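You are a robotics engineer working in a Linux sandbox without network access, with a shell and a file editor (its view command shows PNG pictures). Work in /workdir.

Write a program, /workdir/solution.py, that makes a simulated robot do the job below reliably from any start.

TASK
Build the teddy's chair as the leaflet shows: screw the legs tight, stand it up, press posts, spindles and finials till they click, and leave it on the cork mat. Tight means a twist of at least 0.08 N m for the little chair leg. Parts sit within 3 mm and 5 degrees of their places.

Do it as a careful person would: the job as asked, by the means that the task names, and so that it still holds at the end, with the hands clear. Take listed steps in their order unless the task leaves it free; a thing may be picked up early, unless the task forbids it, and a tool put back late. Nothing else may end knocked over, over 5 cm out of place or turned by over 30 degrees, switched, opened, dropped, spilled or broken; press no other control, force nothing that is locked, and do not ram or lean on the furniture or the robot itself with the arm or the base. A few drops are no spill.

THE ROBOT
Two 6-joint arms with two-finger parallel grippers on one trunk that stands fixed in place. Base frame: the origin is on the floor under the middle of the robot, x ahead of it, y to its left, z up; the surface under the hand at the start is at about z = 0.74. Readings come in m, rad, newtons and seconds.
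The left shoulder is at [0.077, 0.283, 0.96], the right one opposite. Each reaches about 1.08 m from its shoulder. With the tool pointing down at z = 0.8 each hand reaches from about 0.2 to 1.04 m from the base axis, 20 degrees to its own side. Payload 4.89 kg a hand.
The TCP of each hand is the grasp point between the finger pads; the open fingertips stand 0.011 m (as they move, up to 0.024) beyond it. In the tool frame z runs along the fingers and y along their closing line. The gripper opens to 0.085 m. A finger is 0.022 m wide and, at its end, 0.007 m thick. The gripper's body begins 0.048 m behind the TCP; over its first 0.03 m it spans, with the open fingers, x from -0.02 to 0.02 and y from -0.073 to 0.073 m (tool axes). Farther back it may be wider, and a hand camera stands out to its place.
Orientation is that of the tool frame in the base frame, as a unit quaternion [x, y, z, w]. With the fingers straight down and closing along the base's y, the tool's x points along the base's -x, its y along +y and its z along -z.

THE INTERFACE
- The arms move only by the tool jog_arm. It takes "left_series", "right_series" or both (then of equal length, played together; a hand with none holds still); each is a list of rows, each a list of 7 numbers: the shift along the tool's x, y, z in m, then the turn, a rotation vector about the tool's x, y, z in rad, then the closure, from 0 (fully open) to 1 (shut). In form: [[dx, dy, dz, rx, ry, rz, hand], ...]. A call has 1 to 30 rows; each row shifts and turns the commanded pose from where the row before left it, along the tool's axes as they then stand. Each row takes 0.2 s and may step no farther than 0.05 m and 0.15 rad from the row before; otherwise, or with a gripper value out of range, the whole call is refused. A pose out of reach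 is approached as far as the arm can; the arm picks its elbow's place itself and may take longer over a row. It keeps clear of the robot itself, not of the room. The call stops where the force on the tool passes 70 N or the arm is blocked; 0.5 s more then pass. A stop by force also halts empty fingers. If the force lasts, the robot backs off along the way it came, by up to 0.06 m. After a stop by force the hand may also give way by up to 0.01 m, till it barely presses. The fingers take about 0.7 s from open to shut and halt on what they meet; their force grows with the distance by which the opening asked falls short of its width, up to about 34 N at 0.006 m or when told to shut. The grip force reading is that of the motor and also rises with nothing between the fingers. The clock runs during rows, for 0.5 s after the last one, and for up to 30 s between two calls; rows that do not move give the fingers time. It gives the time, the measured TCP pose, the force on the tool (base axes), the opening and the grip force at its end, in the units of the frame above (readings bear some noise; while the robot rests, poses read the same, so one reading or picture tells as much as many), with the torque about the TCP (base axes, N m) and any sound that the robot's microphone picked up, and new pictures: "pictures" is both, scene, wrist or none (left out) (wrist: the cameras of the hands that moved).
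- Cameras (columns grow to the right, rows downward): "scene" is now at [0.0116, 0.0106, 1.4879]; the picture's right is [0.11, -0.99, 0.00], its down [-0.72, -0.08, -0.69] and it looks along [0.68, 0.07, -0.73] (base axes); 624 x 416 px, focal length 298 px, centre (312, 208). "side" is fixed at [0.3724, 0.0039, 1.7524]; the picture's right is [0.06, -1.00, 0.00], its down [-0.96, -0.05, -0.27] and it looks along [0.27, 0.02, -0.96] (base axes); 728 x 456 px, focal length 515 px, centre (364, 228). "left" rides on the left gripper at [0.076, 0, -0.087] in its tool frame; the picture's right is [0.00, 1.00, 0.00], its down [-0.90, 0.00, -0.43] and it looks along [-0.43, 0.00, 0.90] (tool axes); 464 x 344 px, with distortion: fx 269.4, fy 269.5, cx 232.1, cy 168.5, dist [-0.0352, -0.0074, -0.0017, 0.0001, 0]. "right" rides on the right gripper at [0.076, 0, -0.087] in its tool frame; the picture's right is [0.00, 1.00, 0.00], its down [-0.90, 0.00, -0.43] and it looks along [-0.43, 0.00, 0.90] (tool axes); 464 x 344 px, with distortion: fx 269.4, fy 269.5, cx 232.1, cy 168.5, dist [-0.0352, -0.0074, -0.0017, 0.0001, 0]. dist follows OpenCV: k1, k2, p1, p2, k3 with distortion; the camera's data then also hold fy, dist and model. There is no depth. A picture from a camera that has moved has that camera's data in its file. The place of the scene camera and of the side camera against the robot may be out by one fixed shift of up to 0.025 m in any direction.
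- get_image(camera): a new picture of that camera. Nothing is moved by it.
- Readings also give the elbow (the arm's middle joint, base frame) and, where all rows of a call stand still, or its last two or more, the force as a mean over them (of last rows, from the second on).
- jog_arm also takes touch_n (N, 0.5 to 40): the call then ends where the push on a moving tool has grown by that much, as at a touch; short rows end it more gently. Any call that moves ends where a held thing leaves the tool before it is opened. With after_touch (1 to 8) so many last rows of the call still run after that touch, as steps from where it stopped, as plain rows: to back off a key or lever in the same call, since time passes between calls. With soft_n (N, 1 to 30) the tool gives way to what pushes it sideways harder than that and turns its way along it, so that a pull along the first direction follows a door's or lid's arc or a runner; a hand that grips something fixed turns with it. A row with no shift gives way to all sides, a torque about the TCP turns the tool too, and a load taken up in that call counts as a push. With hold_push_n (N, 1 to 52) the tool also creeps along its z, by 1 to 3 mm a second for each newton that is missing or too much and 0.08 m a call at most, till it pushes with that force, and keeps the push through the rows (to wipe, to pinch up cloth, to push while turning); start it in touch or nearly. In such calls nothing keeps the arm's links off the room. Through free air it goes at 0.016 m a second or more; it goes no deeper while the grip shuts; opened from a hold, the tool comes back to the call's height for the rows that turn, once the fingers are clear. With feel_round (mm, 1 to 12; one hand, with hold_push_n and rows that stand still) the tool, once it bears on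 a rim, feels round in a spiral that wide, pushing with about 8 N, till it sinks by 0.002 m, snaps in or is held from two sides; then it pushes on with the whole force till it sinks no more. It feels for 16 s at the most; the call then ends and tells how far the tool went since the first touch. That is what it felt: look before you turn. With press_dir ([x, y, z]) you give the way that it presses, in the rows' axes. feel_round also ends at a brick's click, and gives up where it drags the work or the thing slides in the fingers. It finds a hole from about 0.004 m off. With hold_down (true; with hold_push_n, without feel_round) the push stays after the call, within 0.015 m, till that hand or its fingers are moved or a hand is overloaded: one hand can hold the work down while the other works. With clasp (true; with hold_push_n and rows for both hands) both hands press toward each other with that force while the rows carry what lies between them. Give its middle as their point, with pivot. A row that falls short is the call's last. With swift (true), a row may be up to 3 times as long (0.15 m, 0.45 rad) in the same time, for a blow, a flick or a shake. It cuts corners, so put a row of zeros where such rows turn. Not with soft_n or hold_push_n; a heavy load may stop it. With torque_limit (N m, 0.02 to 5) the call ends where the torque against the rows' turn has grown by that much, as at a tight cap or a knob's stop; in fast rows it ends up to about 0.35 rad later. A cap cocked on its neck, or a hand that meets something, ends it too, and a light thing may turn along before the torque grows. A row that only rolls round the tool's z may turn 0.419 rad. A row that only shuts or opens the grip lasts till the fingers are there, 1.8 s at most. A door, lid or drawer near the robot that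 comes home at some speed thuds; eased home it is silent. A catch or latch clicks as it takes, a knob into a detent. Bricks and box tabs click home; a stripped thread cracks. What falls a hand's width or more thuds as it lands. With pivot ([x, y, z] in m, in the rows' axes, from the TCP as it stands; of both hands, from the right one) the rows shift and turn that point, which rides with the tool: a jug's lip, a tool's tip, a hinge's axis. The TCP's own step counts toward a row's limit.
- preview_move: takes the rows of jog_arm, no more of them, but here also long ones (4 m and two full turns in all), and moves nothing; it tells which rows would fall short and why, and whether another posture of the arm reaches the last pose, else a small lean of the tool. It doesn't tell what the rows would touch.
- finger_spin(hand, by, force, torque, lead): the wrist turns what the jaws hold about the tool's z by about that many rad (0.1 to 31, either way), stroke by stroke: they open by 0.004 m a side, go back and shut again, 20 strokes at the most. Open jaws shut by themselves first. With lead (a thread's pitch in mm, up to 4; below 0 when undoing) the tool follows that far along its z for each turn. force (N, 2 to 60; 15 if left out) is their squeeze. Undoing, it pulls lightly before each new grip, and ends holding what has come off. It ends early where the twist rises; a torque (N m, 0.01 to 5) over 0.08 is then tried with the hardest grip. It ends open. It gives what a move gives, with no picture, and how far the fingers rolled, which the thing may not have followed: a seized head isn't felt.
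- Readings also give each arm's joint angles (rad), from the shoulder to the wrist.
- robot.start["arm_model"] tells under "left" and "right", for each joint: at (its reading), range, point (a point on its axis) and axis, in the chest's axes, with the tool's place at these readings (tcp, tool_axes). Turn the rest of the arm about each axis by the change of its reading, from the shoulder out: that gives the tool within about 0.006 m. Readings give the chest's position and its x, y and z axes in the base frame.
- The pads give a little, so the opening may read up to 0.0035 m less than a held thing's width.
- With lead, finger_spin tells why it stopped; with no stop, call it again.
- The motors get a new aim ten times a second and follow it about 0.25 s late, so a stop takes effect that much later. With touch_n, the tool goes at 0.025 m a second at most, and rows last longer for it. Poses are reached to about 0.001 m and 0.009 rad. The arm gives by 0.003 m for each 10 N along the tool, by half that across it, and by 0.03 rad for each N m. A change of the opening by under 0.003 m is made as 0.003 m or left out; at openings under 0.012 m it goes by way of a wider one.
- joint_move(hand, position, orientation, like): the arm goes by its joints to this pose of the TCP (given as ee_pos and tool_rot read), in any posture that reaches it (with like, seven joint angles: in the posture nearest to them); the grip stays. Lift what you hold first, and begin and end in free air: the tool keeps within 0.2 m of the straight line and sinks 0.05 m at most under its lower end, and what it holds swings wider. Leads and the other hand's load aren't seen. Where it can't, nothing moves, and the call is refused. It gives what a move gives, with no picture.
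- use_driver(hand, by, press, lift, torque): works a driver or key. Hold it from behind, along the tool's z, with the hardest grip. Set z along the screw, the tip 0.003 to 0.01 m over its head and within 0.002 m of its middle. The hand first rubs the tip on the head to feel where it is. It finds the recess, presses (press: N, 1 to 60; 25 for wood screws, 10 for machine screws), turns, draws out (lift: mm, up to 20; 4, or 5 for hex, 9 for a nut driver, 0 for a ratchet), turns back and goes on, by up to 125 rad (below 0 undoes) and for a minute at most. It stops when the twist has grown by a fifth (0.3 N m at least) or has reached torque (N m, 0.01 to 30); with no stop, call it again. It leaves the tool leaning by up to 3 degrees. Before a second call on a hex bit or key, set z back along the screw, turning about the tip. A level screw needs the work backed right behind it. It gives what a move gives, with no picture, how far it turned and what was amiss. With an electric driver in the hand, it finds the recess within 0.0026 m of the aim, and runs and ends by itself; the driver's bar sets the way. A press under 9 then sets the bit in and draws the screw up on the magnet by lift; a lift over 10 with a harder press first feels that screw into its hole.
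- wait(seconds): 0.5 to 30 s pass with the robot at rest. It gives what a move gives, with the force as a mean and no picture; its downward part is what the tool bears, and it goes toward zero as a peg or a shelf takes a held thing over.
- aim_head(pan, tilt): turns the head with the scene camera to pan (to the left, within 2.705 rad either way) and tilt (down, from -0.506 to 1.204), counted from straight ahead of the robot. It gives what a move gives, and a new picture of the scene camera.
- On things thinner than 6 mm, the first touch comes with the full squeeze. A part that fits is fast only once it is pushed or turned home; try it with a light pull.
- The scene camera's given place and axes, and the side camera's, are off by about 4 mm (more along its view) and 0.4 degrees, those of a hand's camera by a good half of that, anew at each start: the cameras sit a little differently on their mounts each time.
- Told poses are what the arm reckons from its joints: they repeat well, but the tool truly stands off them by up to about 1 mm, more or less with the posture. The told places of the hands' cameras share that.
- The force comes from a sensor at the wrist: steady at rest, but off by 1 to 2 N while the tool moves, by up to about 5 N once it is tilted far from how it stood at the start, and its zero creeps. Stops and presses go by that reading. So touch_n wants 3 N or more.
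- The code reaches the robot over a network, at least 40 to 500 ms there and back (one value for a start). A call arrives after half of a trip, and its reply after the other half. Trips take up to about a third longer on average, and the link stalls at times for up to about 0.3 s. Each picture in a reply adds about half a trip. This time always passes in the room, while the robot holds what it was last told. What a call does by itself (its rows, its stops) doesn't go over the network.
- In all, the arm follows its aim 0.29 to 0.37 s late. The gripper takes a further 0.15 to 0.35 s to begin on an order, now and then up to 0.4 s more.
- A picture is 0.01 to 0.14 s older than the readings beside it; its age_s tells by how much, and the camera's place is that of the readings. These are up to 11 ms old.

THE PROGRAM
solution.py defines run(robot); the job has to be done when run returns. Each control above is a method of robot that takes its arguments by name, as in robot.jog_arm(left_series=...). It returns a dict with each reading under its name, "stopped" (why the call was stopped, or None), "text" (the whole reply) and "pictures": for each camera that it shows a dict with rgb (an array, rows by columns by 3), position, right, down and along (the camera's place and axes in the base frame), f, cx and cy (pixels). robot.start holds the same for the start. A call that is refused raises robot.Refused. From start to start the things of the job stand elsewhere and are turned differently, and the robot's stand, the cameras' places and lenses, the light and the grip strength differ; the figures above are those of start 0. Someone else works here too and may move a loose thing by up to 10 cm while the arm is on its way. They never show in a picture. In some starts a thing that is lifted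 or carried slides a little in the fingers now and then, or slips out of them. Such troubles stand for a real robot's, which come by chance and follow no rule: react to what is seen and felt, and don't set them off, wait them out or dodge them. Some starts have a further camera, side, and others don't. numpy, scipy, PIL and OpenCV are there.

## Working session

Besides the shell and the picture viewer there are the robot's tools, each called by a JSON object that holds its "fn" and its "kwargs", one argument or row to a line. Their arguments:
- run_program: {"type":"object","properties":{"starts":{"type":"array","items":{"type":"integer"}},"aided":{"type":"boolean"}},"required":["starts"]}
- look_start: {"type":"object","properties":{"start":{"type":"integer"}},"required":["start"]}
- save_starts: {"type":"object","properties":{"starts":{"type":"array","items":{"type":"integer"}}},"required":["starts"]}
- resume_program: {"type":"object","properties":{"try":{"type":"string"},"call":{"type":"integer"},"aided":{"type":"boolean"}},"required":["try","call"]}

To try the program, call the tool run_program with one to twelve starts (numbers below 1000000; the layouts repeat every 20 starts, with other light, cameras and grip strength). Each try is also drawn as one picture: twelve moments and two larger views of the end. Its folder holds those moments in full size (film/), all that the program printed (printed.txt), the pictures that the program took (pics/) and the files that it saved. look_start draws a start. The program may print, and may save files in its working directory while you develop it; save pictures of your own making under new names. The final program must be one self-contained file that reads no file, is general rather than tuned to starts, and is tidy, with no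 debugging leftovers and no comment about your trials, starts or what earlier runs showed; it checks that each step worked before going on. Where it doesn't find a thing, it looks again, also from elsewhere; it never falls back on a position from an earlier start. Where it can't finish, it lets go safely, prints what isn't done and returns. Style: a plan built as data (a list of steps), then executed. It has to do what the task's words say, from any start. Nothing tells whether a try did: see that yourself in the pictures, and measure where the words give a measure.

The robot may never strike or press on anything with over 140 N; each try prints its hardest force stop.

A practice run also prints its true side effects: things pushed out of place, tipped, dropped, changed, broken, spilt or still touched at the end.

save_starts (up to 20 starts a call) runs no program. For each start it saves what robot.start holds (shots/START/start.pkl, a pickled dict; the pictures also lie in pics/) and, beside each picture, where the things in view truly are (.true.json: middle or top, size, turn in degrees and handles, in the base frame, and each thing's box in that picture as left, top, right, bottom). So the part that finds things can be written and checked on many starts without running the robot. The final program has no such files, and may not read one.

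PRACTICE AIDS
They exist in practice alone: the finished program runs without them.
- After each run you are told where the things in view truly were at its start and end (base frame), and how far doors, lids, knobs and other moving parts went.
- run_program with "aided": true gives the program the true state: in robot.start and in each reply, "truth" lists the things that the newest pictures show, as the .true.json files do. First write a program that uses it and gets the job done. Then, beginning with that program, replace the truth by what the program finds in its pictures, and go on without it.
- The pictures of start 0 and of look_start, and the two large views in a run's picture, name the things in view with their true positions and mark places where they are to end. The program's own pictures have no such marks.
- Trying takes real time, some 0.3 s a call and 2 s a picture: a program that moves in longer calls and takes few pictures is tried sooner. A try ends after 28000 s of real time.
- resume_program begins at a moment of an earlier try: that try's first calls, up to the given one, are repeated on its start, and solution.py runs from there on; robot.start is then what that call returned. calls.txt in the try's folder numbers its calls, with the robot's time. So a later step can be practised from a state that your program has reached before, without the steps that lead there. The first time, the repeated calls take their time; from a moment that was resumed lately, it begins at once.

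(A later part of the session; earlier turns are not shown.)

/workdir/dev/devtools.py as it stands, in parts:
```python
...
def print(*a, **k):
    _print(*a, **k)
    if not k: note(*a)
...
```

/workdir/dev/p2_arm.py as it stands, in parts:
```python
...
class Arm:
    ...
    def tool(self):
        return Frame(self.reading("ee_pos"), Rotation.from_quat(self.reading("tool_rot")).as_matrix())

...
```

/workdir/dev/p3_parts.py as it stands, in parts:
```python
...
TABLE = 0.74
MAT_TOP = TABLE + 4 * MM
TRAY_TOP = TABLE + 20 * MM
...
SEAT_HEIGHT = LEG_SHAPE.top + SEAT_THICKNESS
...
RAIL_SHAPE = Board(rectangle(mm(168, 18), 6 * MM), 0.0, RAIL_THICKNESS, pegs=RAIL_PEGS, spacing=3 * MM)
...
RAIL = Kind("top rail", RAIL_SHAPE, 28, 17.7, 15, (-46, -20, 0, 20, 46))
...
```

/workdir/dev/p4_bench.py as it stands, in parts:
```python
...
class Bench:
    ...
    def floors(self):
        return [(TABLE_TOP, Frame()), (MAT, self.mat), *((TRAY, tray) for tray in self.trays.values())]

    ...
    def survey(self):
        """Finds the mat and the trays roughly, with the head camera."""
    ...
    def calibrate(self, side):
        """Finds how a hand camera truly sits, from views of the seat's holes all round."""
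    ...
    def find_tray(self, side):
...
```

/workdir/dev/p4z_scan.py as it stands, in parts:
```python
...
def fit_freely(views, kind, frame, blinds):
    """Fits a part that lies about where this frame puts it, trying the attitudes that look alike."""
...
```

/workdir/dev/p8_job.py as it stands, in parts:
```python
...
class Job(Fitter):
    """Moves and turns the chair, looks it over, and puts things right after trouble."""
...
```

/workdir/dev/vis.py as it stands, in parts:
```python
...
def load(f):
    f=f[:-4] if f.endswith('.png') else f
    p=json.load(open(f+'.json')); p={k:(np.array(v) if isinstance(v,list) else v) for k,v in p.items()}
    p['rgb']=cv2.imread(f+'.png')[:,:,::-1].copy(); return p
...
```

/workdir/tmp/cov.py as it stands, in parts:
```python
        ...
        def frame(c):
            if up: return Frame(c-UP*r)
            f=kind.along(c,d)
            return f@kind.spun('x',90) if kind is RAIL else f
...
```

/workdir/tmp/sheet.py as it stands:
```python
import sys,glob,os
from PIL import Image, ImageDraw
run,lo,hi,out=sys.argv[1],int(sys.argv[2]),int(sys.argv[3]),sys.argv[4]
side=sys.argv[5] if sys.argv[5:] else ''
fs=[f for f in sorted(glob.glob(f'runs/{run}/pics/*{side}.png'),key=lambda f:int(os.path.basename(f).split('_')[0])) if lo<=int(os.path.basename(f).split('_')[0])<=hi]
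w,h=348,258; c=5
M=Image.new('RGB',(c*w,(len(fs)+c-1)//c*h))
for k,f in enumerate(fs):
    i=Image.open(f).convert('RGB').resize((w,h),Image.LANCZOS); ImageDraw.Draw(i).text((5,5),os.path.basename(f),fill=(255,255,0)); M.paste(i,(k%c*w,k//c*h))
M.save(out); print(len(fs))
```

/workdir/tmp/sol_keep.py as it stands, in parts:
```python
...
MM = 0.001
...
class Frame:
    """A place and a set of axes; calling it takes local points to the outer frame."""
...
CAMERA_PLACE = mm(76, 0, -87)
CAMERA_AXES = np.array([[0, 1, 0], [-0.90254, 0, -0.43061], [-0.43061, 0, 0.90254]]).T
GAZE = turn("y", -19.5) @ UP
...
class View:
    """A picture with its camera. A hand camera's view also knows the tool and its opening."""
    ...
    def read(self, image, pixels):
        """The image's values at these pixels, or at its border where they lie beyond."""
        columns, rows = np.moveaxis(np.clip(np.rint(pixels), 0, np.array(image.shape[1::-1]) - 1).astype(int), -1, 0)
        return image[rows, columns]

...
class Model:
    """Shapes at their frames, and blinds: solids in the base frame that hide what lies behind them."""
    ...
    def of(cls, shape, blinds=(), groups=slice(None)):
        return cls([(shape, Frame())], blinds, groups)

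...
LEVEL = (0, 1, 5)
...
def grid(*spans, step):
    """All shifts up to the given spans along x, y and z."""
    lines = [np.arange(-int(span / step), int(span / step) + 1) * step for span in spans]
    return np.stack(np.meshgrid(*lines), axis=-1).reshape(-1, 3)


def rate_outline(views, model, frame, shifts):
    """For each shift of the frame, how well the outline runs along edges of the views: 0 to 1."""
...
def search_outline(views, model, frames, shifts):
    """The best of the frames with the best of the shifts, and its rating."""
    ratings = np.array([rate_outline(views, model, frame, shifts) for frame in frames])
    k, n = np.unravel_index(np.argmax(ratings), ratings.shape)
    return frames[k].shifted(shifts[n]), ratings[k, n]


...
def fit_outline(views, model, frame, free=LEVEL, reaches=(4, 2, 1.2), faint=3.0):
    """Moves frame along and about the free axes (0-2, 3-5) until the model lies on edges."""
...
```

View /workdir/tmp/a.png

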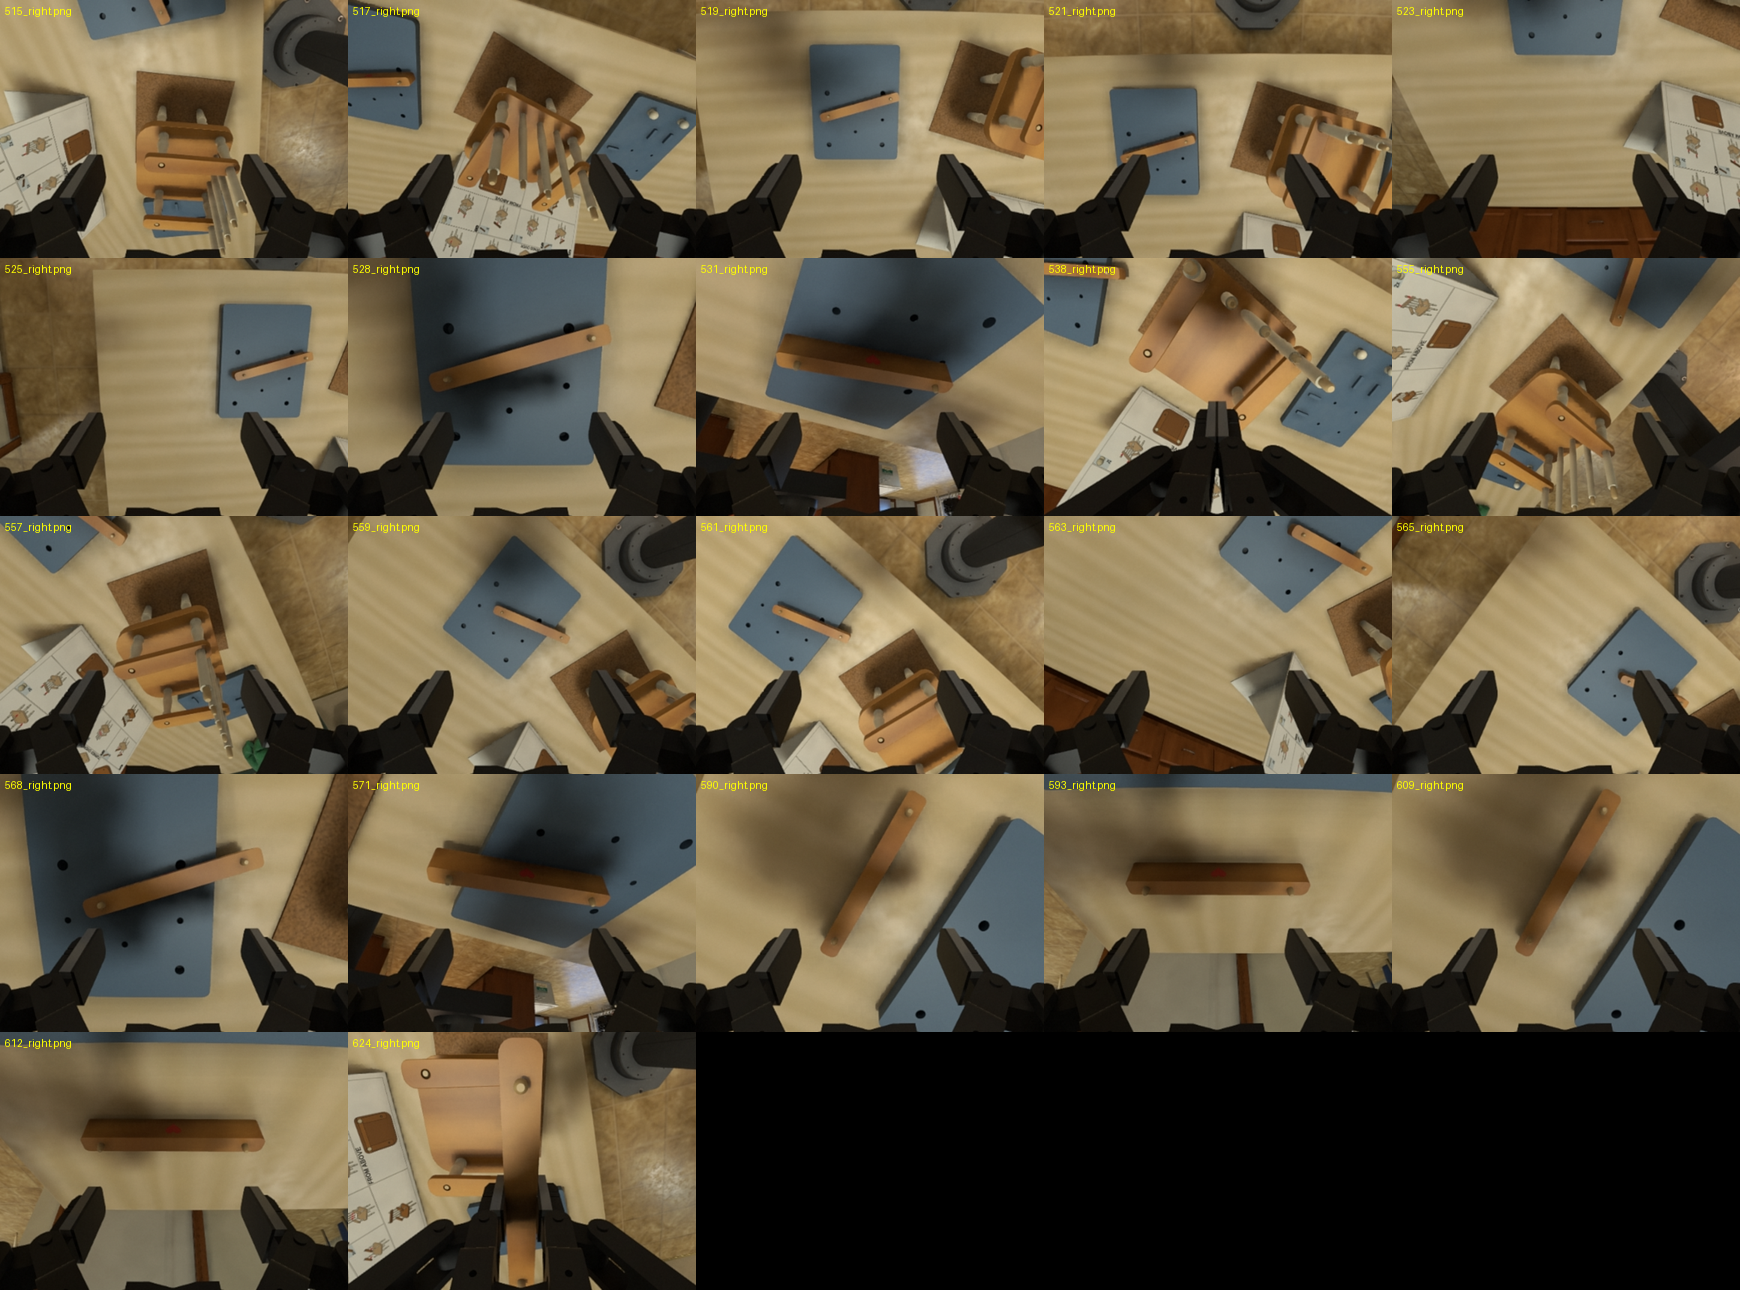

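```bash
cd /workdir && python3 tmp/sheet.py 053_start64 505 705 tmp/a.png right; python3 - <<'P'
from PIL import Image, ImageDraw
it=[('63','515'),('63','531'),('63','539'),('63','551'),('64','519'),('64','530'),('64','703'),('66','624')]
M=Image.new('RGB',(4*464,2*344))
for k,(s,n) in enumerate(it):
    i=Image.open(f'runs/053_start{s}/pics/{n}_right.png').convert('RGB'); ImageDraw.Draw(i).text((5,5),s+' '+n,fill=(255,255,0)); M.paste(i,(k%4*464,k//4*344))
M.save('tmp/b.png')
P
cat dev/off.py; cat runs/053_start66/pics/528_right.json
```

```text
30
# offline helpers
import os,sys,glob,pickle,time
sys.path.insert(0,'/workdir/dev')
exec(''.join(open(f).read() for f in sorted(glob.glob('/workdir/dev/p[1-3]*.py'))))
from vis import sheet, load, load0
np.set_printoptions(precision=2, suppress=True, linewidth=220)
def log(*a): print(*a)
Frame.__repr__ = lambda self: f"{np.round(self.origin / MM, 1)} mm, yaw {self.yaw:.2f}, tilt {self.tilt:.2f}"
MOUNT0={'left':Frame(CAMERA_PLACE+mm(-0.08,-0.63,0.09),CAMERA_AXES@Rotation.from_rotvec(np.radians([.22,.11,.24])).as_matrix()),
        'right':Frame(CAMERA_PLACE+mm(.32,-.57,-1.5),CAMERA_AXES@Rotation.from_rotvec(np.radians([.14,.26,-.02])).as_matrix())}
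def V(run,n,mount0=False):
    d=pickle.load(open(glob.glob(f'/workdir/runs/{run}/v{int(n):04d}.pkl')[0],'rb'))
    v=View(d['picture'],Frame(*d['tool']),MOUNT0[d['side']] if mount0 else Frame(*d['mount']),d['opening']); v.side=d['side']; v.n=n
    return v
def V0(f):
    p=load0('/workdir/runs/'+f); return View(p)
def draw(view,items,sc=3,box=None,flip=None):
    im=cv2.resize(np.clip(view.rgb[...,::-1],0,255).astype(np.uint8),None,fx=sc,fy=sc,interpolation=cv2.INTER_CUBIC)
    allp=[]
    for model,frame,*col in items:
        for e in model.outline(frame,view.camera.origin):
            P=frame(e.points); px=(view.project(P)+0.5)*sc-0.5; allp.append(px)
            for q,s in zip(px,view.shows(P)):
                cv2.circle(im,(int(q[0]*16),int(q[1]*16)),14,(col[0] if col else (0,255,0)) if s else (0,0,255),-1,cv2.LINE_AA,4)
    if box=='auto':
        a=np.concatenate(allp); lo=np.maximum(a.min(0)-40,0).astype(int); hi=(a.max(0)+40).astype(int); im=im[lo[1]:hi[1],lo[0]:hi[0]]
    if flip or (flip is None and view.tool is not None): im=im[::-1,::-1]
    return np.ascontiguousarray(im)

def ortho(v,f,xr,yr,res=0.3,z=0):
    x,y=np.meshgrid(np.arange(*xr,res),np.arange(yr[1],yr[0],-res)); P=f(np.stack([x,y,0*x+z],-1)*MM)
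    im=np.clip(v.colours(P)[...,::-1],0,255).astype(np.uint8).copy(); ov=im.copy()
    for g in range(int(np.ceil(xr[0]/10))*10,xr[1],10): u=int((g-xr[0])/res); cv2.line(ov,(u,0),(u,im.shape[0]),(255,255,0)); cv2.putText(im,str(g),(u-8,10),0,.3,(255,255,255))
    for g in range(int(np.ceil(yr[0]/10))*10,yr[1],10): u=int((yr[1]-g)/res); cv2.line(ov,(0,u),(im.shape[1],u),(255,255,0)); cv2.putText(im,str(g),(0,u+3),0,.3,(255,255,255))
    return cv2.addWeighted(im,.85,ov,.15,0)

def M(shape,*blinds): return Model([(shape,Frame())],blinds)
def at(h): return Frame([h[0],h[1],0])
def D(run,n): return pickle.load(open(glob.glob(f'/workdir/runs/{run}/v{int(n):04d}.pkl')[0],'rb'))
def F(x): return Frame(x[1],x[2])
def printed(run): return open((glob.glob(f'/workdir/runs/{run}/log.txt')+glob.glob(f'/workdir/runs/{run}/printed.txt'))[0]).read().split('\n')
def J(run,n):
    """a Job with the state saved in a view, for offline planning"""
    g=globals(); exec(''.join(open(f).read() for f in sorted(glob.glob('/workdir/dev/p[4-9]*.py'))),g)
    d=D(run,n)
    class R: pass
    r=R(); r.start={'time_s':0}
    for s,sg in (('left',1),('right',-1)):
        r.start.update({s+'_gripper_width':0.085,s+'_ee_pos':[0.5,0.5*sg,1.08],s+'_tool_rot':[0,1,0,0]})
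    j=Job(r)
    def back(x):
        if isinstance(x,tuple) and x and x[0]=='F': return Frame(x[1],x[2])
        if isinstance(x,tuple) and x and x[0]=='A': return np.array(x[1])
        if isinstance(x,tuple) and x and x[0]=='P': return j.parts[x[1]]
        if isinstance(x,dict): return {k:back(v) for k,v in x.items()}
        if isinstance(x,list): return [back(v) for v in x]
        return x
    st=d['state']
    for o,dd in [(j,st['job']),(j.left,st['left']),(j.right,st['right']),*zip(j.parts,st['parts'])]:
        for k,v in dd.items(): setattr(o,k,back(v))
    if j.leaflet is None and os.path.exists('/workdir/tmp/leaflets.pkl'):
        x=pickle.load(open('/workdir/tmp/leaflets.pkl','rb')).get(run)
        if x: j.leaflet=Frame(*x)
    return j
def true_part(*a): pass
def trace(*a): pass
{"position": [0.6628, -0.3426, 0.9648], "right": [-0.0019, 1.0, 0.0023], "down": [0.9831, 0.0014, 0.183], "along": [0.183, 0.0026, -0.9831], "f": 269.4, "cx": 232.1, "cy": 168.5, "fy": 269.5, "dist": [-0.0352, -0.0074, -0.0017, 0.0001, 0], "model": "radial", "age_s": 0.036}
```

View /workdir/tmp/a.png

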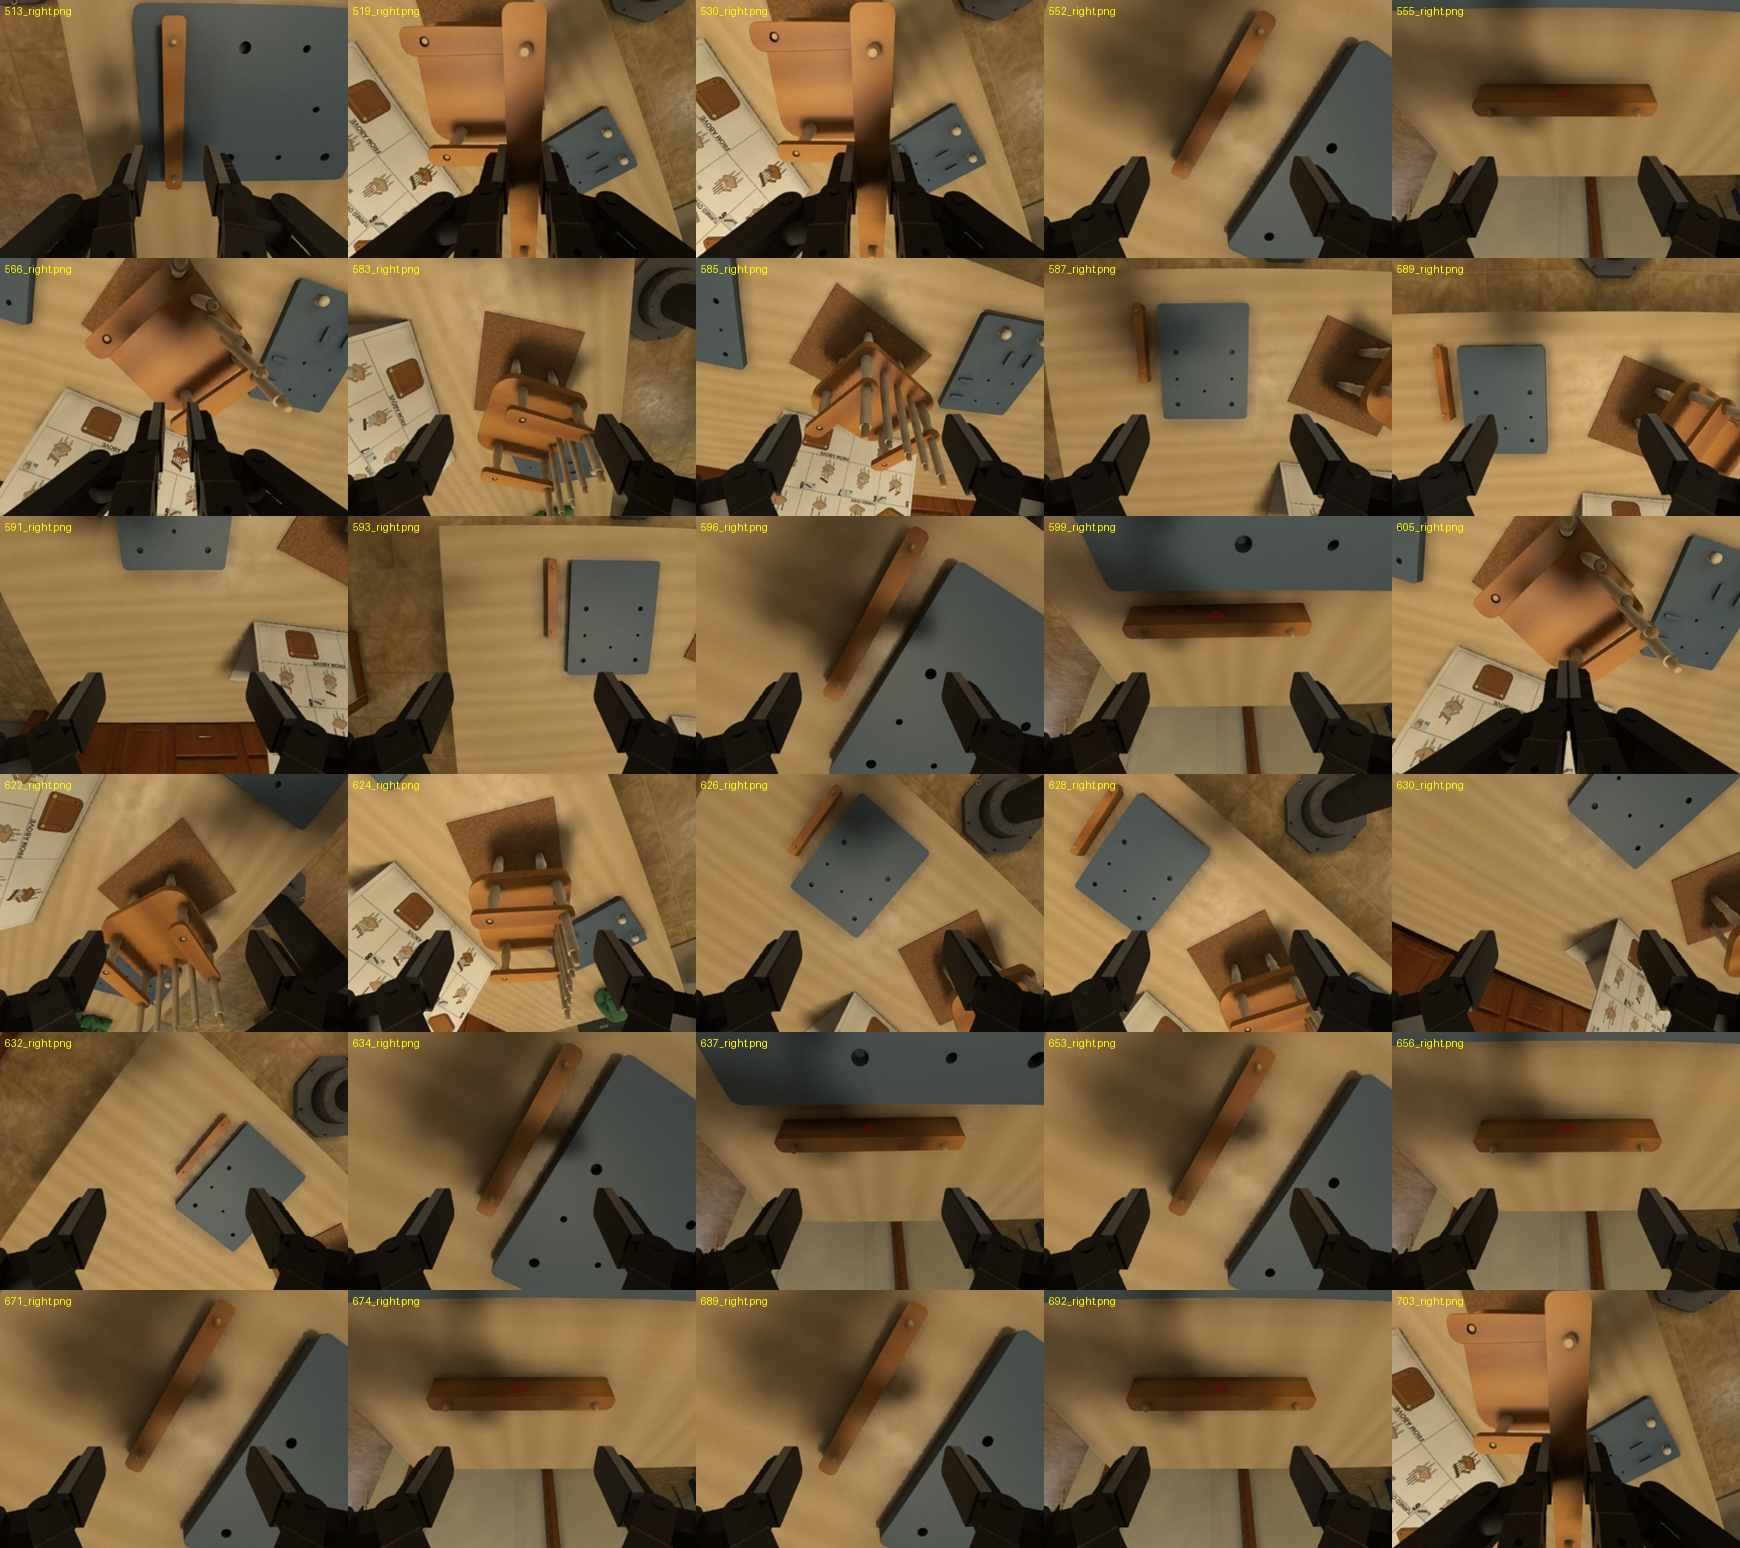

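View /workdir/tmp/b.png

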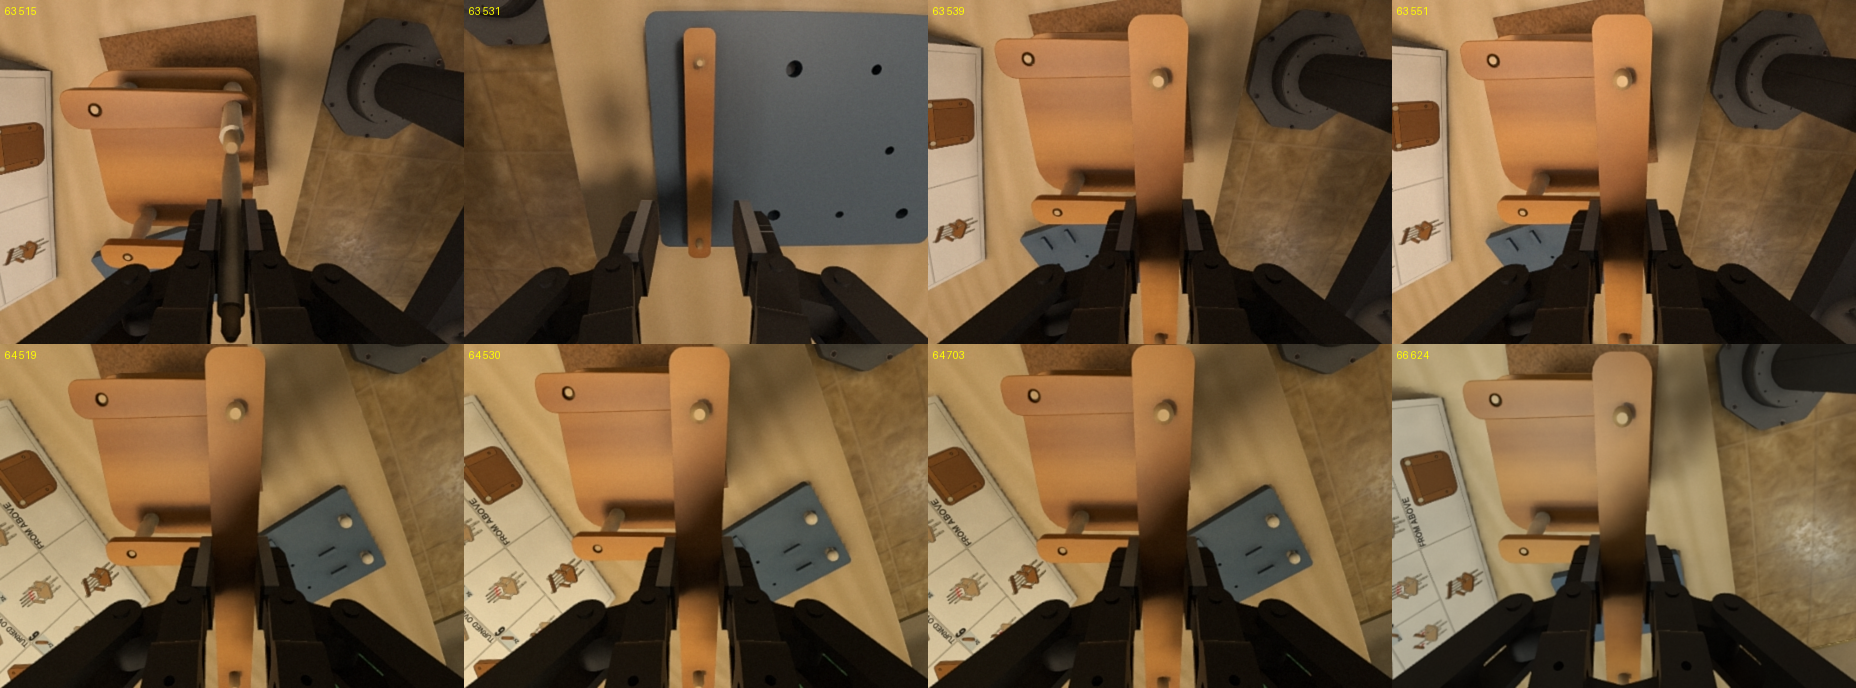

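```bash
cd /workdir && cat dev/vis.py | head -30; cat > tmp/replay.py <<'P'
# offline: calibration of an unaided run from its saved pictures
exec(open('/workdir/dev/off.py').read())
exec(''.join(open(f).read() for f in sorted(glob.glob('/workdir/dev/p[4-9]*.py'))))
import json
from PIL import Image
def truth(*a,**k): pass
def picture(r,name):
    p=json.load(open(f'/workdir/runs/{r}/pics/{name}.json')); p['rgb']=np.array(Image.open(f'/workdir/runs/{r}/pics/{name}.png').convert('RGB')); return p
def hand_view(r,name,mount,opening=0.085):
    p=picture(r,name); cam=View(p).camera; axes=cam.axes@CAMERA_AXES.T
    return View(p,Frame(cam.origin-axes@CAMERA_PLACE,axes),mount,opening)
def setup(r):
    names=sorted((os.path.basename(f)[:-4] for f in glob.glob(f'/workdir/runs/{r}/pics/*.png')),key=lambda n:int(n.split('_')[0]))
    names=iter(n for n in names if not n.startswith('000'))
    class R: pass
    rb=R(); rb.start={'time_s':0}
    for s,sg in (('left',1),('right',-1)): rb.start.update({s+'_gripper_width':0.085,s+'_ee_pos':[0.5,0.5*sg,1.08],s+'_tool_rot':[0,1,0,0]})
    j=Job(rb)
    j.body.do=lambda *a,**k:{'pictures':{'scene':picture(r,next(names))}}
    j.park=lambda arm:None
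    for arm in j.arms.values():
        arm.travel=lambda *a:None
        arm.look=lambda arm=arm:hand_view(r,next(names),arm.mount)
    cache=f'/workdir/tmp/setup_{r}.pkl'
    if not os.path.exists(cache):
        j.survey(); j.calibrate('right'); j.find_tray('right'); j.calibrate('left'); j.find_tray('left')
        pickle.dump([(f.origin,f.axes) for f in (j.left.mount,j.right.mount,j.mat,j.leaflet,j.trays['left'],j.trays['right'],j.seat)],open(cache,'wb'))
    j.left.mount,j.right.mount,j.mat,j.leaflet,j.trays['left'],j.trays['right'],j.seat=(Frame(*x) for x in pickle.load(open(cache,'rb')))
    return j
def at_rail(r,xy,yaw):
    j=setup(r); j.standing=True; j.seat=Frame.level([*xy,MAT_TOP+SEAT_HEIGHT],yaw+90)
    for p in j.parts[:13]: p.fitted=True
    return j
P
cat > tmp/x1.py <<'P'
exec(open('/workdir/tmp/replay.py').read())
for r,xy,yaw,pairs in (('053_start64',(0.757,-0.033),60,[(552,555),(596,599),(634,637),(653,656),(671,674),(689,692)]),('053_start66',(0.668,-0.036),74,[(528,531),(568,571),(590,593),(609,612)])):
    j=at_rail(r,xy,yaw); part=j.parts[13]
    for pair in pairs:
        views=[hand_view(r,f'{n}_right',j.right.mount) for n in pair]
        # where the two gazes meet
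        A=np.zeros((3,3)); b=np.zeros(3)
        for v in views:
            d=v.tool.axes@GAZE; Pm=np.eye(3)-np.outer(d,d); A+=Pm; b+=Pm@v.tool(CAMERA_PLACE)
        c=np.linalg.solve(A,b)
        level=TRAY_TOP if pair[0] in (528,568) and '66' in r else TABLE
        f,_=search_outline(views,Model.of(RAIL_SHAPE),[Frame.level([*c[:2],level],y) for y in range(0,180,3)],grid(.012,.012,0,step=.002))
        rest=fit_outline(views,Model.of(RAIL_SHAPE),f,LEVEL,(3,2,1.5,1.2))
        fit=fit_freely(views,RAIL,rest.frame,j.floors()[2:])
        rate=lambda f: rate_outline(views,Model.of(RAIL_SHAPE),f,np.zeros((1,3)))[0]
        print(r,pair,'aim',c/MM,'\n   rest',rest.frame,round(rest.share,2),round(rate(rest.frame),2),'\n   free',fit.frame,round(fit.share,2),round(rate(fit.frame),2),fit.frame(RAIL_SHAPE.centre)/MM)
P
python3 tmp/x1.py
```

```text
import numpy as np, cv2, json
np.set_printoptions(precision=4, suppress=True, linewidth=200)
def load(f):
    f=f[:-4] if f.endswith('.png') else f
    p=json.load(open(f+'.json')); p={k:(np.array(v) if isinstance(v,list) else v) for k,v in p.items()}
    p['rgb']=cv2.imread(f+'.png')[:,:,::-1].copy(); return p
def proj(p,P):
    d=np.asarray(P,float)-p['position']
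    z=d@p['along']; x=d@p['right']/z; y=d@p['down']/z
    if 'dist' in p:
        k1,k2,p1,p2,k3=p['dist']; r=x*x+y*y; k=1+r*(k1+r*(k2+r*k3))
        x,y=x*k+2*p1*x*y+p2*(r+2*x*x), y*k+p1*(r+2*y*y)+2*p2*x*y
    return np.stack([p['cx']+p['f']*x,p['cy']+p.get('fy',p['f'])*y],-1)
def ray(p,uv):
    K=np.array([[p['f'],0,p['cx']],[0,p.get('fy',p['f']),p['cy']],[0,0,1.]])
    q=cv2.undistortPoints(np.array(uv,float).reshape(-1,1,2),K,np.array(p.get('dist',np.zeros(5)),float)).reshape(-1,2)
    return q[:,:1]*p['right']+q[:,1:]*p['down']+p['along']
def ortho(p,o,ex,ey,xr,yr,res=0.00025,grid=0.01,off=0.0):
    xs=np.arange(xr[0],xr[1],res); ys=np.arange(yr[1],yr[0],-res)
    P=np.array(o)+xs[None,:,None]*np.array(ex)+ys[:,None,None]*np.array(ey)
    uv=(proj(p,P)-off).astype(np.float32)
    im=cv2.remap(p['rgb'][:,:,::-1].copy(),uv[...,0],uv[...,1],cv2.INTER_CUBIC)
    if grid:
        ov=im.copy()
        for g in np.arange(np.ceil(xr[0]/grid),xr[1]/grid):
            u=int(round((g*grid-xr[0])/res)); cv2.line(ov,(u,0),(u,im.shape[0]),(255,255,0),1); cv2.putText(im,'%d'%round(g*grid*1000),(u-10,12),0,0.35,(255,255,255),1)
        for g in np.arange(np.ceil(yr[0]/grid),yr[1]/grid):
            v=int(round((yr[1]-g*grid)/res)); cv2.line(ov,(0,v),(im.shape[1],v),(255,255,0),1); cv2.putText(im,'%d'%round(g*grid*1000),(0,v+4),0,0.35,(255,255,255),1)
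        im=cv2.addWeighted(im,0.8,ov,0.2,0)
    return im
survey [744. -64. 750.] mm, yaw -21.00, tilt 0.00 {'left': [704. 248. 760.] mm, yaw 6.00, tilt 0.00, 'right': [ 716. -408.  760.] mm, yaw -0.00, tilt 0.00} [0.95 0.62 0.72]
find seat [(np.float64(0.98), np.float64(0.97)), (np.float64(0.87), np.float64(0.78)), (np.float64(0.46), np.float64(0.68)), (np.float64(0.43), np.float64(0.56))] [755.1 -57.7 761.9] mm, yaw -21.64, tilt 0.00 [744. -64. 762.] mm, yaw -21.00, tilt 0.00
calib right 20 [-1.49 -1.3   1.6 ] [-0.24  0.2   0.18] [0.17 0.3  0.39]
mat Fit(frame=[757.4 -57.  744. ] mm, yaw -21.84, tilt 0.00, share=np.float64(0.8053491827637445), shares=array([0.81])) [757.  -56.5 762. ] mm, yaw -21.79, tilt 0.00
leaflet [990.9 -13.5 740. ] mm, yaw -7.62, tilt 0.00
tray right Fit(frame=[ 720.9 -404.3  760. ] mm, yaw 0.10, tilt 0.00, share=np.float64(0.9625), shares=array([0.96]))
find seat [(np.float64(0.99), np.float64(0.99)), (np.float64(0.88), np.float64(0.8)), (np.float64(0.44), np.float64(0.71)), (np.float64(0.44), np.float64(0.7))] [754.9 -61.5 758.5] mm, yaw -21.86, tilt 0.00 [757.  -56.5 762. ] mm, yaw -21.79, tilt 0.00
calib left 20 [-0.76  2.14 -2.6 ] [0.04 0.16 0.02] [0.1  0.19 0.27]
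mat Fit(frame=[756.6 -58.6 744. ] mm, yaw -21.96, tilt 0.00, share=np.float64(0.7929515418502202), shares=array([0.79])) [756.3 -58.6 762. ] mm, yaw -21.82, tilt 0.00
leaflet [990.5 -15.8 740. ] mm, yaw -7.56, tilt 0.00
tray left Fit(frame=[707.2 256.  760. ] mm, yaw 5.32, tilt 0.00, share=np.float64(0.9691358024691358), shares=array([0.97]))
freely [(1.31, 0.95), (1.63, 0.88), (1.48, 0.87), (1.49, 0.88)]
053_start64 (552, 555) aim [ 712.11 -582.57  758.86] 
   rest [ 709.5 -583.3  740. ] mm, yaw 0.24, tilt 0.00 0.89 0.74 
   free [ 709.5 -583.4  740.2] mm, yaw 0.27, tilt 0.49 0.88 0.75 [ 709.41 -583.28  753.19]
freely [(1.87, 0.98), (1.59, 0.87), (1.59, 0.87), (1.45, 0.8)]
053_start64 (596, 599) aim [ 680.04 -538.87  751.15] 
   rest [ 678.3 -538.3  740. ] mm, yaw 1.16, tilt 0.00 0.87 0.72 
   free [ 678.8 -538.5  766. ] mm, yaw 1.21, tilt 179.68 0.98 0.88 [ 678.8  -538.4   752.96]
freely [(1.85, 0.97), (1.6, 0.88), (1.59, 0.88), (1.56, 0.86)]
053_start64 (634, 637) aim [ 702.98 -539.8   752.51] 
   rest [ 701.4 -537.8  740. ] mm, yaw 1.10, tilt 0.00 0.87 0.72 
   free [ 700.9 -538.3  765.2] mm, yaw 1.13, tilt 179.05 0.97 0.87 [ 700.95 -538.07  752.22]
freely [(1.26, 0.87), (1.65, 0.89), (1.42, 0.8), (1.47, 0.79)]
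053_start64 (653, 656) aim [ 712.05 -583.89  754.29] 
   rest [ 712.7 -584.5  740. ] mm, yaw 0.16, tilt 0.00 0.9 0.76 
   free [ 712.7 -584.5  740.3] mm, yaw 0.18, tilt 0.33 0.89 0.76 [ 712.68 -584.46  753.33]
freely [(1.69, 0.87), (1.62, 0.88), (1.54, 0.87), (1.48, 0.82)]
053_start64 (671, 674) aim [ 710.99 -584.73  753.54] 
   rest [ 708.9 -585.   740. ] mm, yaw 0.03, tilt 0.00 0.88 0.74 
   free [ 701.4 -585.1  765.8] mm, yaw -0.07, tilt 179.43 0.87 0.82 [ 701.42 -584.93  752.84]
freely [(1.75, 0.92), (1.62, 0.88), (1.43, 0.8), (1.41, 0.79)]
053_start64 (689, 692) aim [ 711.77 -583.25  754.58] 
   rest [ 713.3 -584.7  740. ] mm, yaw 0.15, tilt 0.00 0.89 0.73 
   free [ 712.6 -584.6  766.1] mm, yaw 0.34, tilt 179.50 0.92 0.83 [ 712.63 -584.53  753.1 ]
survey [652. -32. 750.] mm, yaw -15.00, tilt 0.00 {'left': [692. 300. 760.] mm, yaw -3.00, tilt 0.00, 'right': [ 668. -352.  760.] mm, yaw -0.00, tilt 0.00} [0.95 0.6  0.69]
find seat [(np.float64(0.99), np.float64(0.99)), (np.float64(0.85), np.float64(0.75)), (np.float64(0.43), np.float64(0.67)), (np.float64(0.39), np.float64(0.61))] [665.7 -37.2 758.3] mm, yaw -16.51, tilt 0.00 [652. -32. 762.] mm, yaw -15.00, tilt 0.00
calib right 20 [-0.64  0.08 -2.67] [0.07 0.27 0.08] [0.1  0.19 0.37]
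mat Fit(frame=[665.3 -35.5 744. ] mm, yaw -16.65, tilt 0.00, share=np.float64(0.7071005917159763), shares=array([0.71])) [665.1 -35.9 762. ] mm, yaw -16.50, tilt 0.00
leaflet [906.2  53.4 740. ] mm, yaw -15.26, tilt 0.00
tray right Fit(frame=[ 670.4 -354.6  760. ] mm, yaw -0.01, tilt 0.00, share=np.float64(0.9811320754716981), shares=array([0.98]))
find seat [(np.float64(0.99), np.float64(0.98)), (np.float64(0.85), np.float64(0.74)), (np.float64(0.45), np.float64(0.7)), (np.float64(0.34), np.float64(0.5))] [663.5 -36.7 759.3] mm, yaw -16.29, tilt 0.00 [665.1 -35.9 762. ] mm, yaw -16.50, tilt 0.00
calib left 20 [-0.19  1.42 -1.11] [ 0.    0.05 -0.01] [0.1  0.16 0.3 ]
mat Fit(frame=[664.6 -35.2 744. ] mm, yaw -16.39, tilt 0.00, share=np.float64(0.7754491017964071), shares=array([0.78])) [664.2 -35.5 762. ] mm, yaw -16.28, tilt 0.00
leaflet [904.8  54.6 740. ] mm, yaw -14.91, tilt 0.00
tray left Fit(frame=[697.4 295.3 760. ] mm, yaw -2.06, tilt 0.00, share=np.float64(0.9937888198757764), shares=array([0.99]))
freely [(1.94, 1.0), (1.64, 0.88), (1.62, 0.85), (1.51, 0.79)]
053_start66 (528, 531) aim [ 677.77 -341.75  773.67] 
   rest [ 674.2 -344.6  760. ] mm, yaw 105.84, tilt 0.00 0.85 0.78 
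   free [ 674.1 -344.6  786.1] mm, yaw 105.81, tilt 179.74 1.0 0.94 [ 674.04 -344.63  773.1 ]
freely [(1.82, 0.92), (1.64, 0.89), (1.59, 0.87), (1.47, 0.8)]
053_start66 (568, 571) aim [ 657.88 -302.44  769.15] 
   rest [ 661.7 -303.8  760. ] mm, yaw 107.00, tilt 0.00 0.84 0.75 
   free [ 661.1 -303.8  785.3] mm, yaw 106.65, tilt 178.82 0.92 0.89 [ 661.34 -303.64  772.29]
freely [(1.83, 0.97), (1.66, 0.91), (1.58, 0.88), (1.53, 0.85)]
053_start66 (590, 593) aim [ 661.8  -535.65  751.88] 
   rest [ 662.4 -535.2  740. ] mm, yaw -0.06, tilt 0.00 0.91 0.75 
   free [ 662.4 -535.1  765.9] mm, yaw -0.10, tilt 179.64 0.97 0.87 [ 662.38 -535.05  752.94]
freely [(1.42, 0.97), (1.57, 0.86), (1.62, 0.9), (1.58, 0.85)]
053_start66 (609, 612) aim [ 661.9  -534.7   755.36] 
   rest [ 661.9 -535.5  740. ] mm, yaw -0.15, tilt 0.00 0.9 0.72 
   free [ 661.9 -535.8  739.8] mm, yaw -0.13, tilt 0.54 0.9 0.72 [ 661.94 -535.64  752.84]
```

```bash
cd /workdir && grep -c "top rail did not go in" runs/*/printed.txt | grep -v ":0"; python3 - <<'P'
import glob,re
for f in sorted(glob.glob('runs/0[2-5]*/log.txt')):
    L=open(f).read().split('\n'); on=False; out=[]
    for l in L:
        if 'STEP' in l: on='top rail' in l
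        elif on and (' held ' in l or 'TRUEHELD' in l or ' touch ' in l or 'gauge' in l or 'did not go' in l): out.append(l.strip()[:200])
    if out and f.split('/')[1][:3] in ('026','048','051','052'): print(f); print('   '+'\n   '.join(out[:9]))
P
```

```text
runs/023_start23/printed.txt:1
runs/023_start25/printed.txt:1
runs/026_start35/printed.txt:2
runs/028_start51/printed.txt:1
runs/051_start52/printed.txt:1
runs/053_start63/printed.txt:1
runs/053_start64/printed.txt:2
runs/026_start33/log.txt
   #518 t=1235.5 held 0.68 [0.73 0.85 0.27] [-0.05  0.   27.5 ] [ 0.09 -0.15 -0.  ] 0.4008155599586898
   #521 t=1243.6 touch True [ 0.43 -0.03  0.2 ]
runs/026_start34/log.txt
   #439 t=1145.0 held 0.75 [0.87 0.63 0.14] [ 0.13  0.   27.8 ] [-0.64 -0.2   0.  ] 0.06878758975065916
   #442 t=1153.8 touch True [-0.1  -0.36  0.1 ]
runs/026_start35/log.txt
   #683 t=1801.4 held 0.73 [0.86 0.36 0.36] [ 0.22  0.   28.1 ] [-0.82  0.25 -0.  ] 0.6494252803551799
   #687 t=1809.6 touch True [ 0.53 -0.03  4.2 ]
   put on part 14 (top rail): the top rail did not go in
   #693 t=1834.6 held 0.74 [0.85 0.69 0.29] [ 0.22  0.   28.1 ] [-0.74  0.16 -0.  ] 0.7425873520290549
   #696 t=1841.8 touch True [0.02 0.22 3.9 ]
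   put on part 14 (top rail): the top rail did not go in
   #738 t=1994.9 held 0.79 [0.89 0.63 0.29] [-0.08  0.   26.93] [ 0.12  0.06 -0.  ] 0.37739399391987993
   #741 t=2002.9 touch True [ 0.32  0.42 -0.33]
runs/026_start36/log.txt
   #470 t=1047.2 held 0.68 [0.75 0.87 0.14] [-0.42  0.   27.8 ] [0.25 0.22 0.  ] 0.3403094068658771
   #473 t=1054.4 touch True [-0.12 -0.03  0.3 ]
runs/026_start37/log.txt
   #468 t=1083.7 held 0.7 [0.84 0.   0.07] [-0.34  0.   28.3 ] [-0.53  0.07  0.  ] 0.05839603737632612
   #471 t=1091.2 touch True [-0.17  0.04  0.1 ]
runs/026_start38/log.txt
   #463 t=1019.1 held 0.74 [0.88 0.63 0.13] [ 0.23  0.   27.7 ] [-0.23  0.1   0.  ] 0.17518068931943986
   #466 t=1026.5 touch True [ 0.14 -0.6   0.2 ]
runs/026_start39/log.txt
   #489 t=1085.5 held 0.8 [0.91 0.63 0.2 ] [-0.22  0.   27.9 ] [ 1.14 -0.15  0.  ] 0.3306119256734715
   #492 t=1093.3 touch True [-0.18  0.56  0.3 ]
runs/026_start40/log.txt
   #499 t=1242.4 held 0.82 [0.89 0.5  0.17] [-0.27  0.   28.2 ] [0.61 0.04 0.  ] 0.4326583482824938
   #504 t=1253.0 touch True [ 0.34  0.12 -0.3 ]
runs/026_start41/log.txt
   #509 t=1175.0 held 0.77 [0.86 0.5  0.5 ] [-0.2  0.  28. ] [ 0.14  0.22 -0.  ] 0.23901423576542533
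   #513 t=1183.7 touch True [0.14 0.28 2.2 ]
runs/026_start42/log.txt
   #463 t=1052.3 held 0.8 [0.86 0.83 0.46] [-0.09  0.   27.5 ] [ 0.06  0.11 -0.  ] 0.5117330901397095
   #466 t=1059.8 touch True [ 0.21 -0.49  0.1 ]
runs/026_start43/log.txt
   #448 t=979.7 held 0.7 [0.79 0.62 0.38] [-0.17  0.   27.2 ] [-0.35 -0.04  0.  ] 0.8358855274062622
   #451 t=987.0 touch True [-0.17 -0.03  0.5 ]
runs/026_start44/log.txt
   #600 t=1773.1 held 0.75 [0.84 0.83 0.31] [-0.17  0.   28.2 ] [-0.67 -0.1  -0.  ] 0.5409750782220272
   #603 t=1781.8 touch True [-0.37  0.    0.9 ]
runs/048_start33/log.txt
   #742 t=1793.8 held 0.71 [0.83 0.85 0.  ] [ 0.36  0.   27.37] [ 0.1  -0.05 -0.  ] 0.3453652884913454
   TRUEHELD [(array([-0.53, -0.02,  0.13]), 1)] seat [(array([ 0.31,  0.58, -9.  ]), 0.0, 0)]
   #745 t=1801.9 touch True [ 0.24 -0.26  0.33]
runs/048_start45/log.txt
   #612 t=1328.6 held 0.79 [0.92 0.77 0.21] [ 0.06  0.   27.4 ] [ 0.31 -0.1   0.  ] 0.25207403393634875
   TRUEHELD [(array([-0.66, -0.39,  0.01]), 0)] seat [(array([ 0.52, -0.43, -9.  ]), 0.4, 0)]
   #616 t=1336.4 touch True [ 0.02 -0.12  0.3 ]
runs/048_start51/log.txt
   #900 t=2254.3 held 0.8 [0.85 0.66 0.56] [-0.33  0.   28.2 ] [-0.37  0.11 -0.  ] 0.39973365801376365
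   TRUEHELD [(array([-0.99, -0.18,  0.  ]), 0)] seat [(array([ 0.43,  0.86, -9.  ]), 0.2, 0)]
   #907 t=2265.8 touch True [ 0.31 -0.09  0.4 ]
runs/048_start52/log.txt
   #1128 t=2834.8 TEXT stopped in row 9 (right hand): the held thing left the tool; the commanded pose is now the measured one
runs/048_start54/log.txt
   #878 t=2279.9 held 0.82 [1.   0.72 0.18] [ 0.07  0.   27.11] [ 0.12 -0.02  0.  ] 0.20700457970970093
   TRUEHELD [(array([ 0.66, -0.19, -0.21]), 0)] seat [(array([ 0.03, -0.07, -9.  ]), 0.3, 0)]
   #881 t=2287.8 touch True [ 0.04  0.2  -0.01]
runs/048_start56/log.txt
   #559 t=1165.6 held 0.76 [0.86 0.66 0.  ] [-0.27  0.   27.6 ] [ 0.79  0.11 -0.  ] 0.40225679258402847
   TRUEHELD [(array([-0.54,  0.19,  0.3 ]), 0)] seat [(array([ 0.07,  1.1 , -9.  ]), -0.4, 0)]
   #562 t=1172.7 touch True [-0.22  0.07  0.5 ]
runs/051_start52/log.txt
   #1028 t=2586.3 held 0.43 [0.51 0.   0.07] [ 0.48  0.   28.9 ] [-13.95   0.38   0.19] 7.461294034472185
   #1176 t=3042.1 held 0.74 [0.83 0.75 0.29] [ 0.25  0.   28.18] [-1.7   0.12  0.  ] 0.6021465145701776
   TRUEHELD [(array([ 2.19,  0.22, -0.59]), 0)] seat [(array([-0.36, -0.1 , -9.  ]), -0.2, 0)]
   #1179 t=3047.9 touch True [ 0.02  0.09 13.61]
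   #1182 t=3055.8 gauge -1.685098567851817
   put on part 14 (top rail): the top rail did not go in
   #1188 t=3066.4 held 0.74 [0.83 0.77 0.29] [-1.46  0.   26.5 ] [2.42 0.12 0.03] 0.5784652757840639
   TRUEHELD [(array([-0.83,  0.19,  0.5 ]), 0)] seat [(array([-0.08,  0.13, -9.  ]), -0.3, 0)]
   #1191 t=3074.0 touch True [-0.04 -0.32  1.2 ]
runs/052_start48/log.txt
   #778 t=1747.7 held 0.67 [0.7  0.65 0.57] [ 0.3   0.   27.02] [-0.33 -0.13 -0.  ] 0.2705628538218829
   TRUEHELD [(array([-1.04, -0.05, -0.42]), 1)] seat [(array([-0.33, -0.48, -9.  ]), -0.3, 0)]
   #782 t=1755.9 touch True [-0.31 -0.3   0.08]
```

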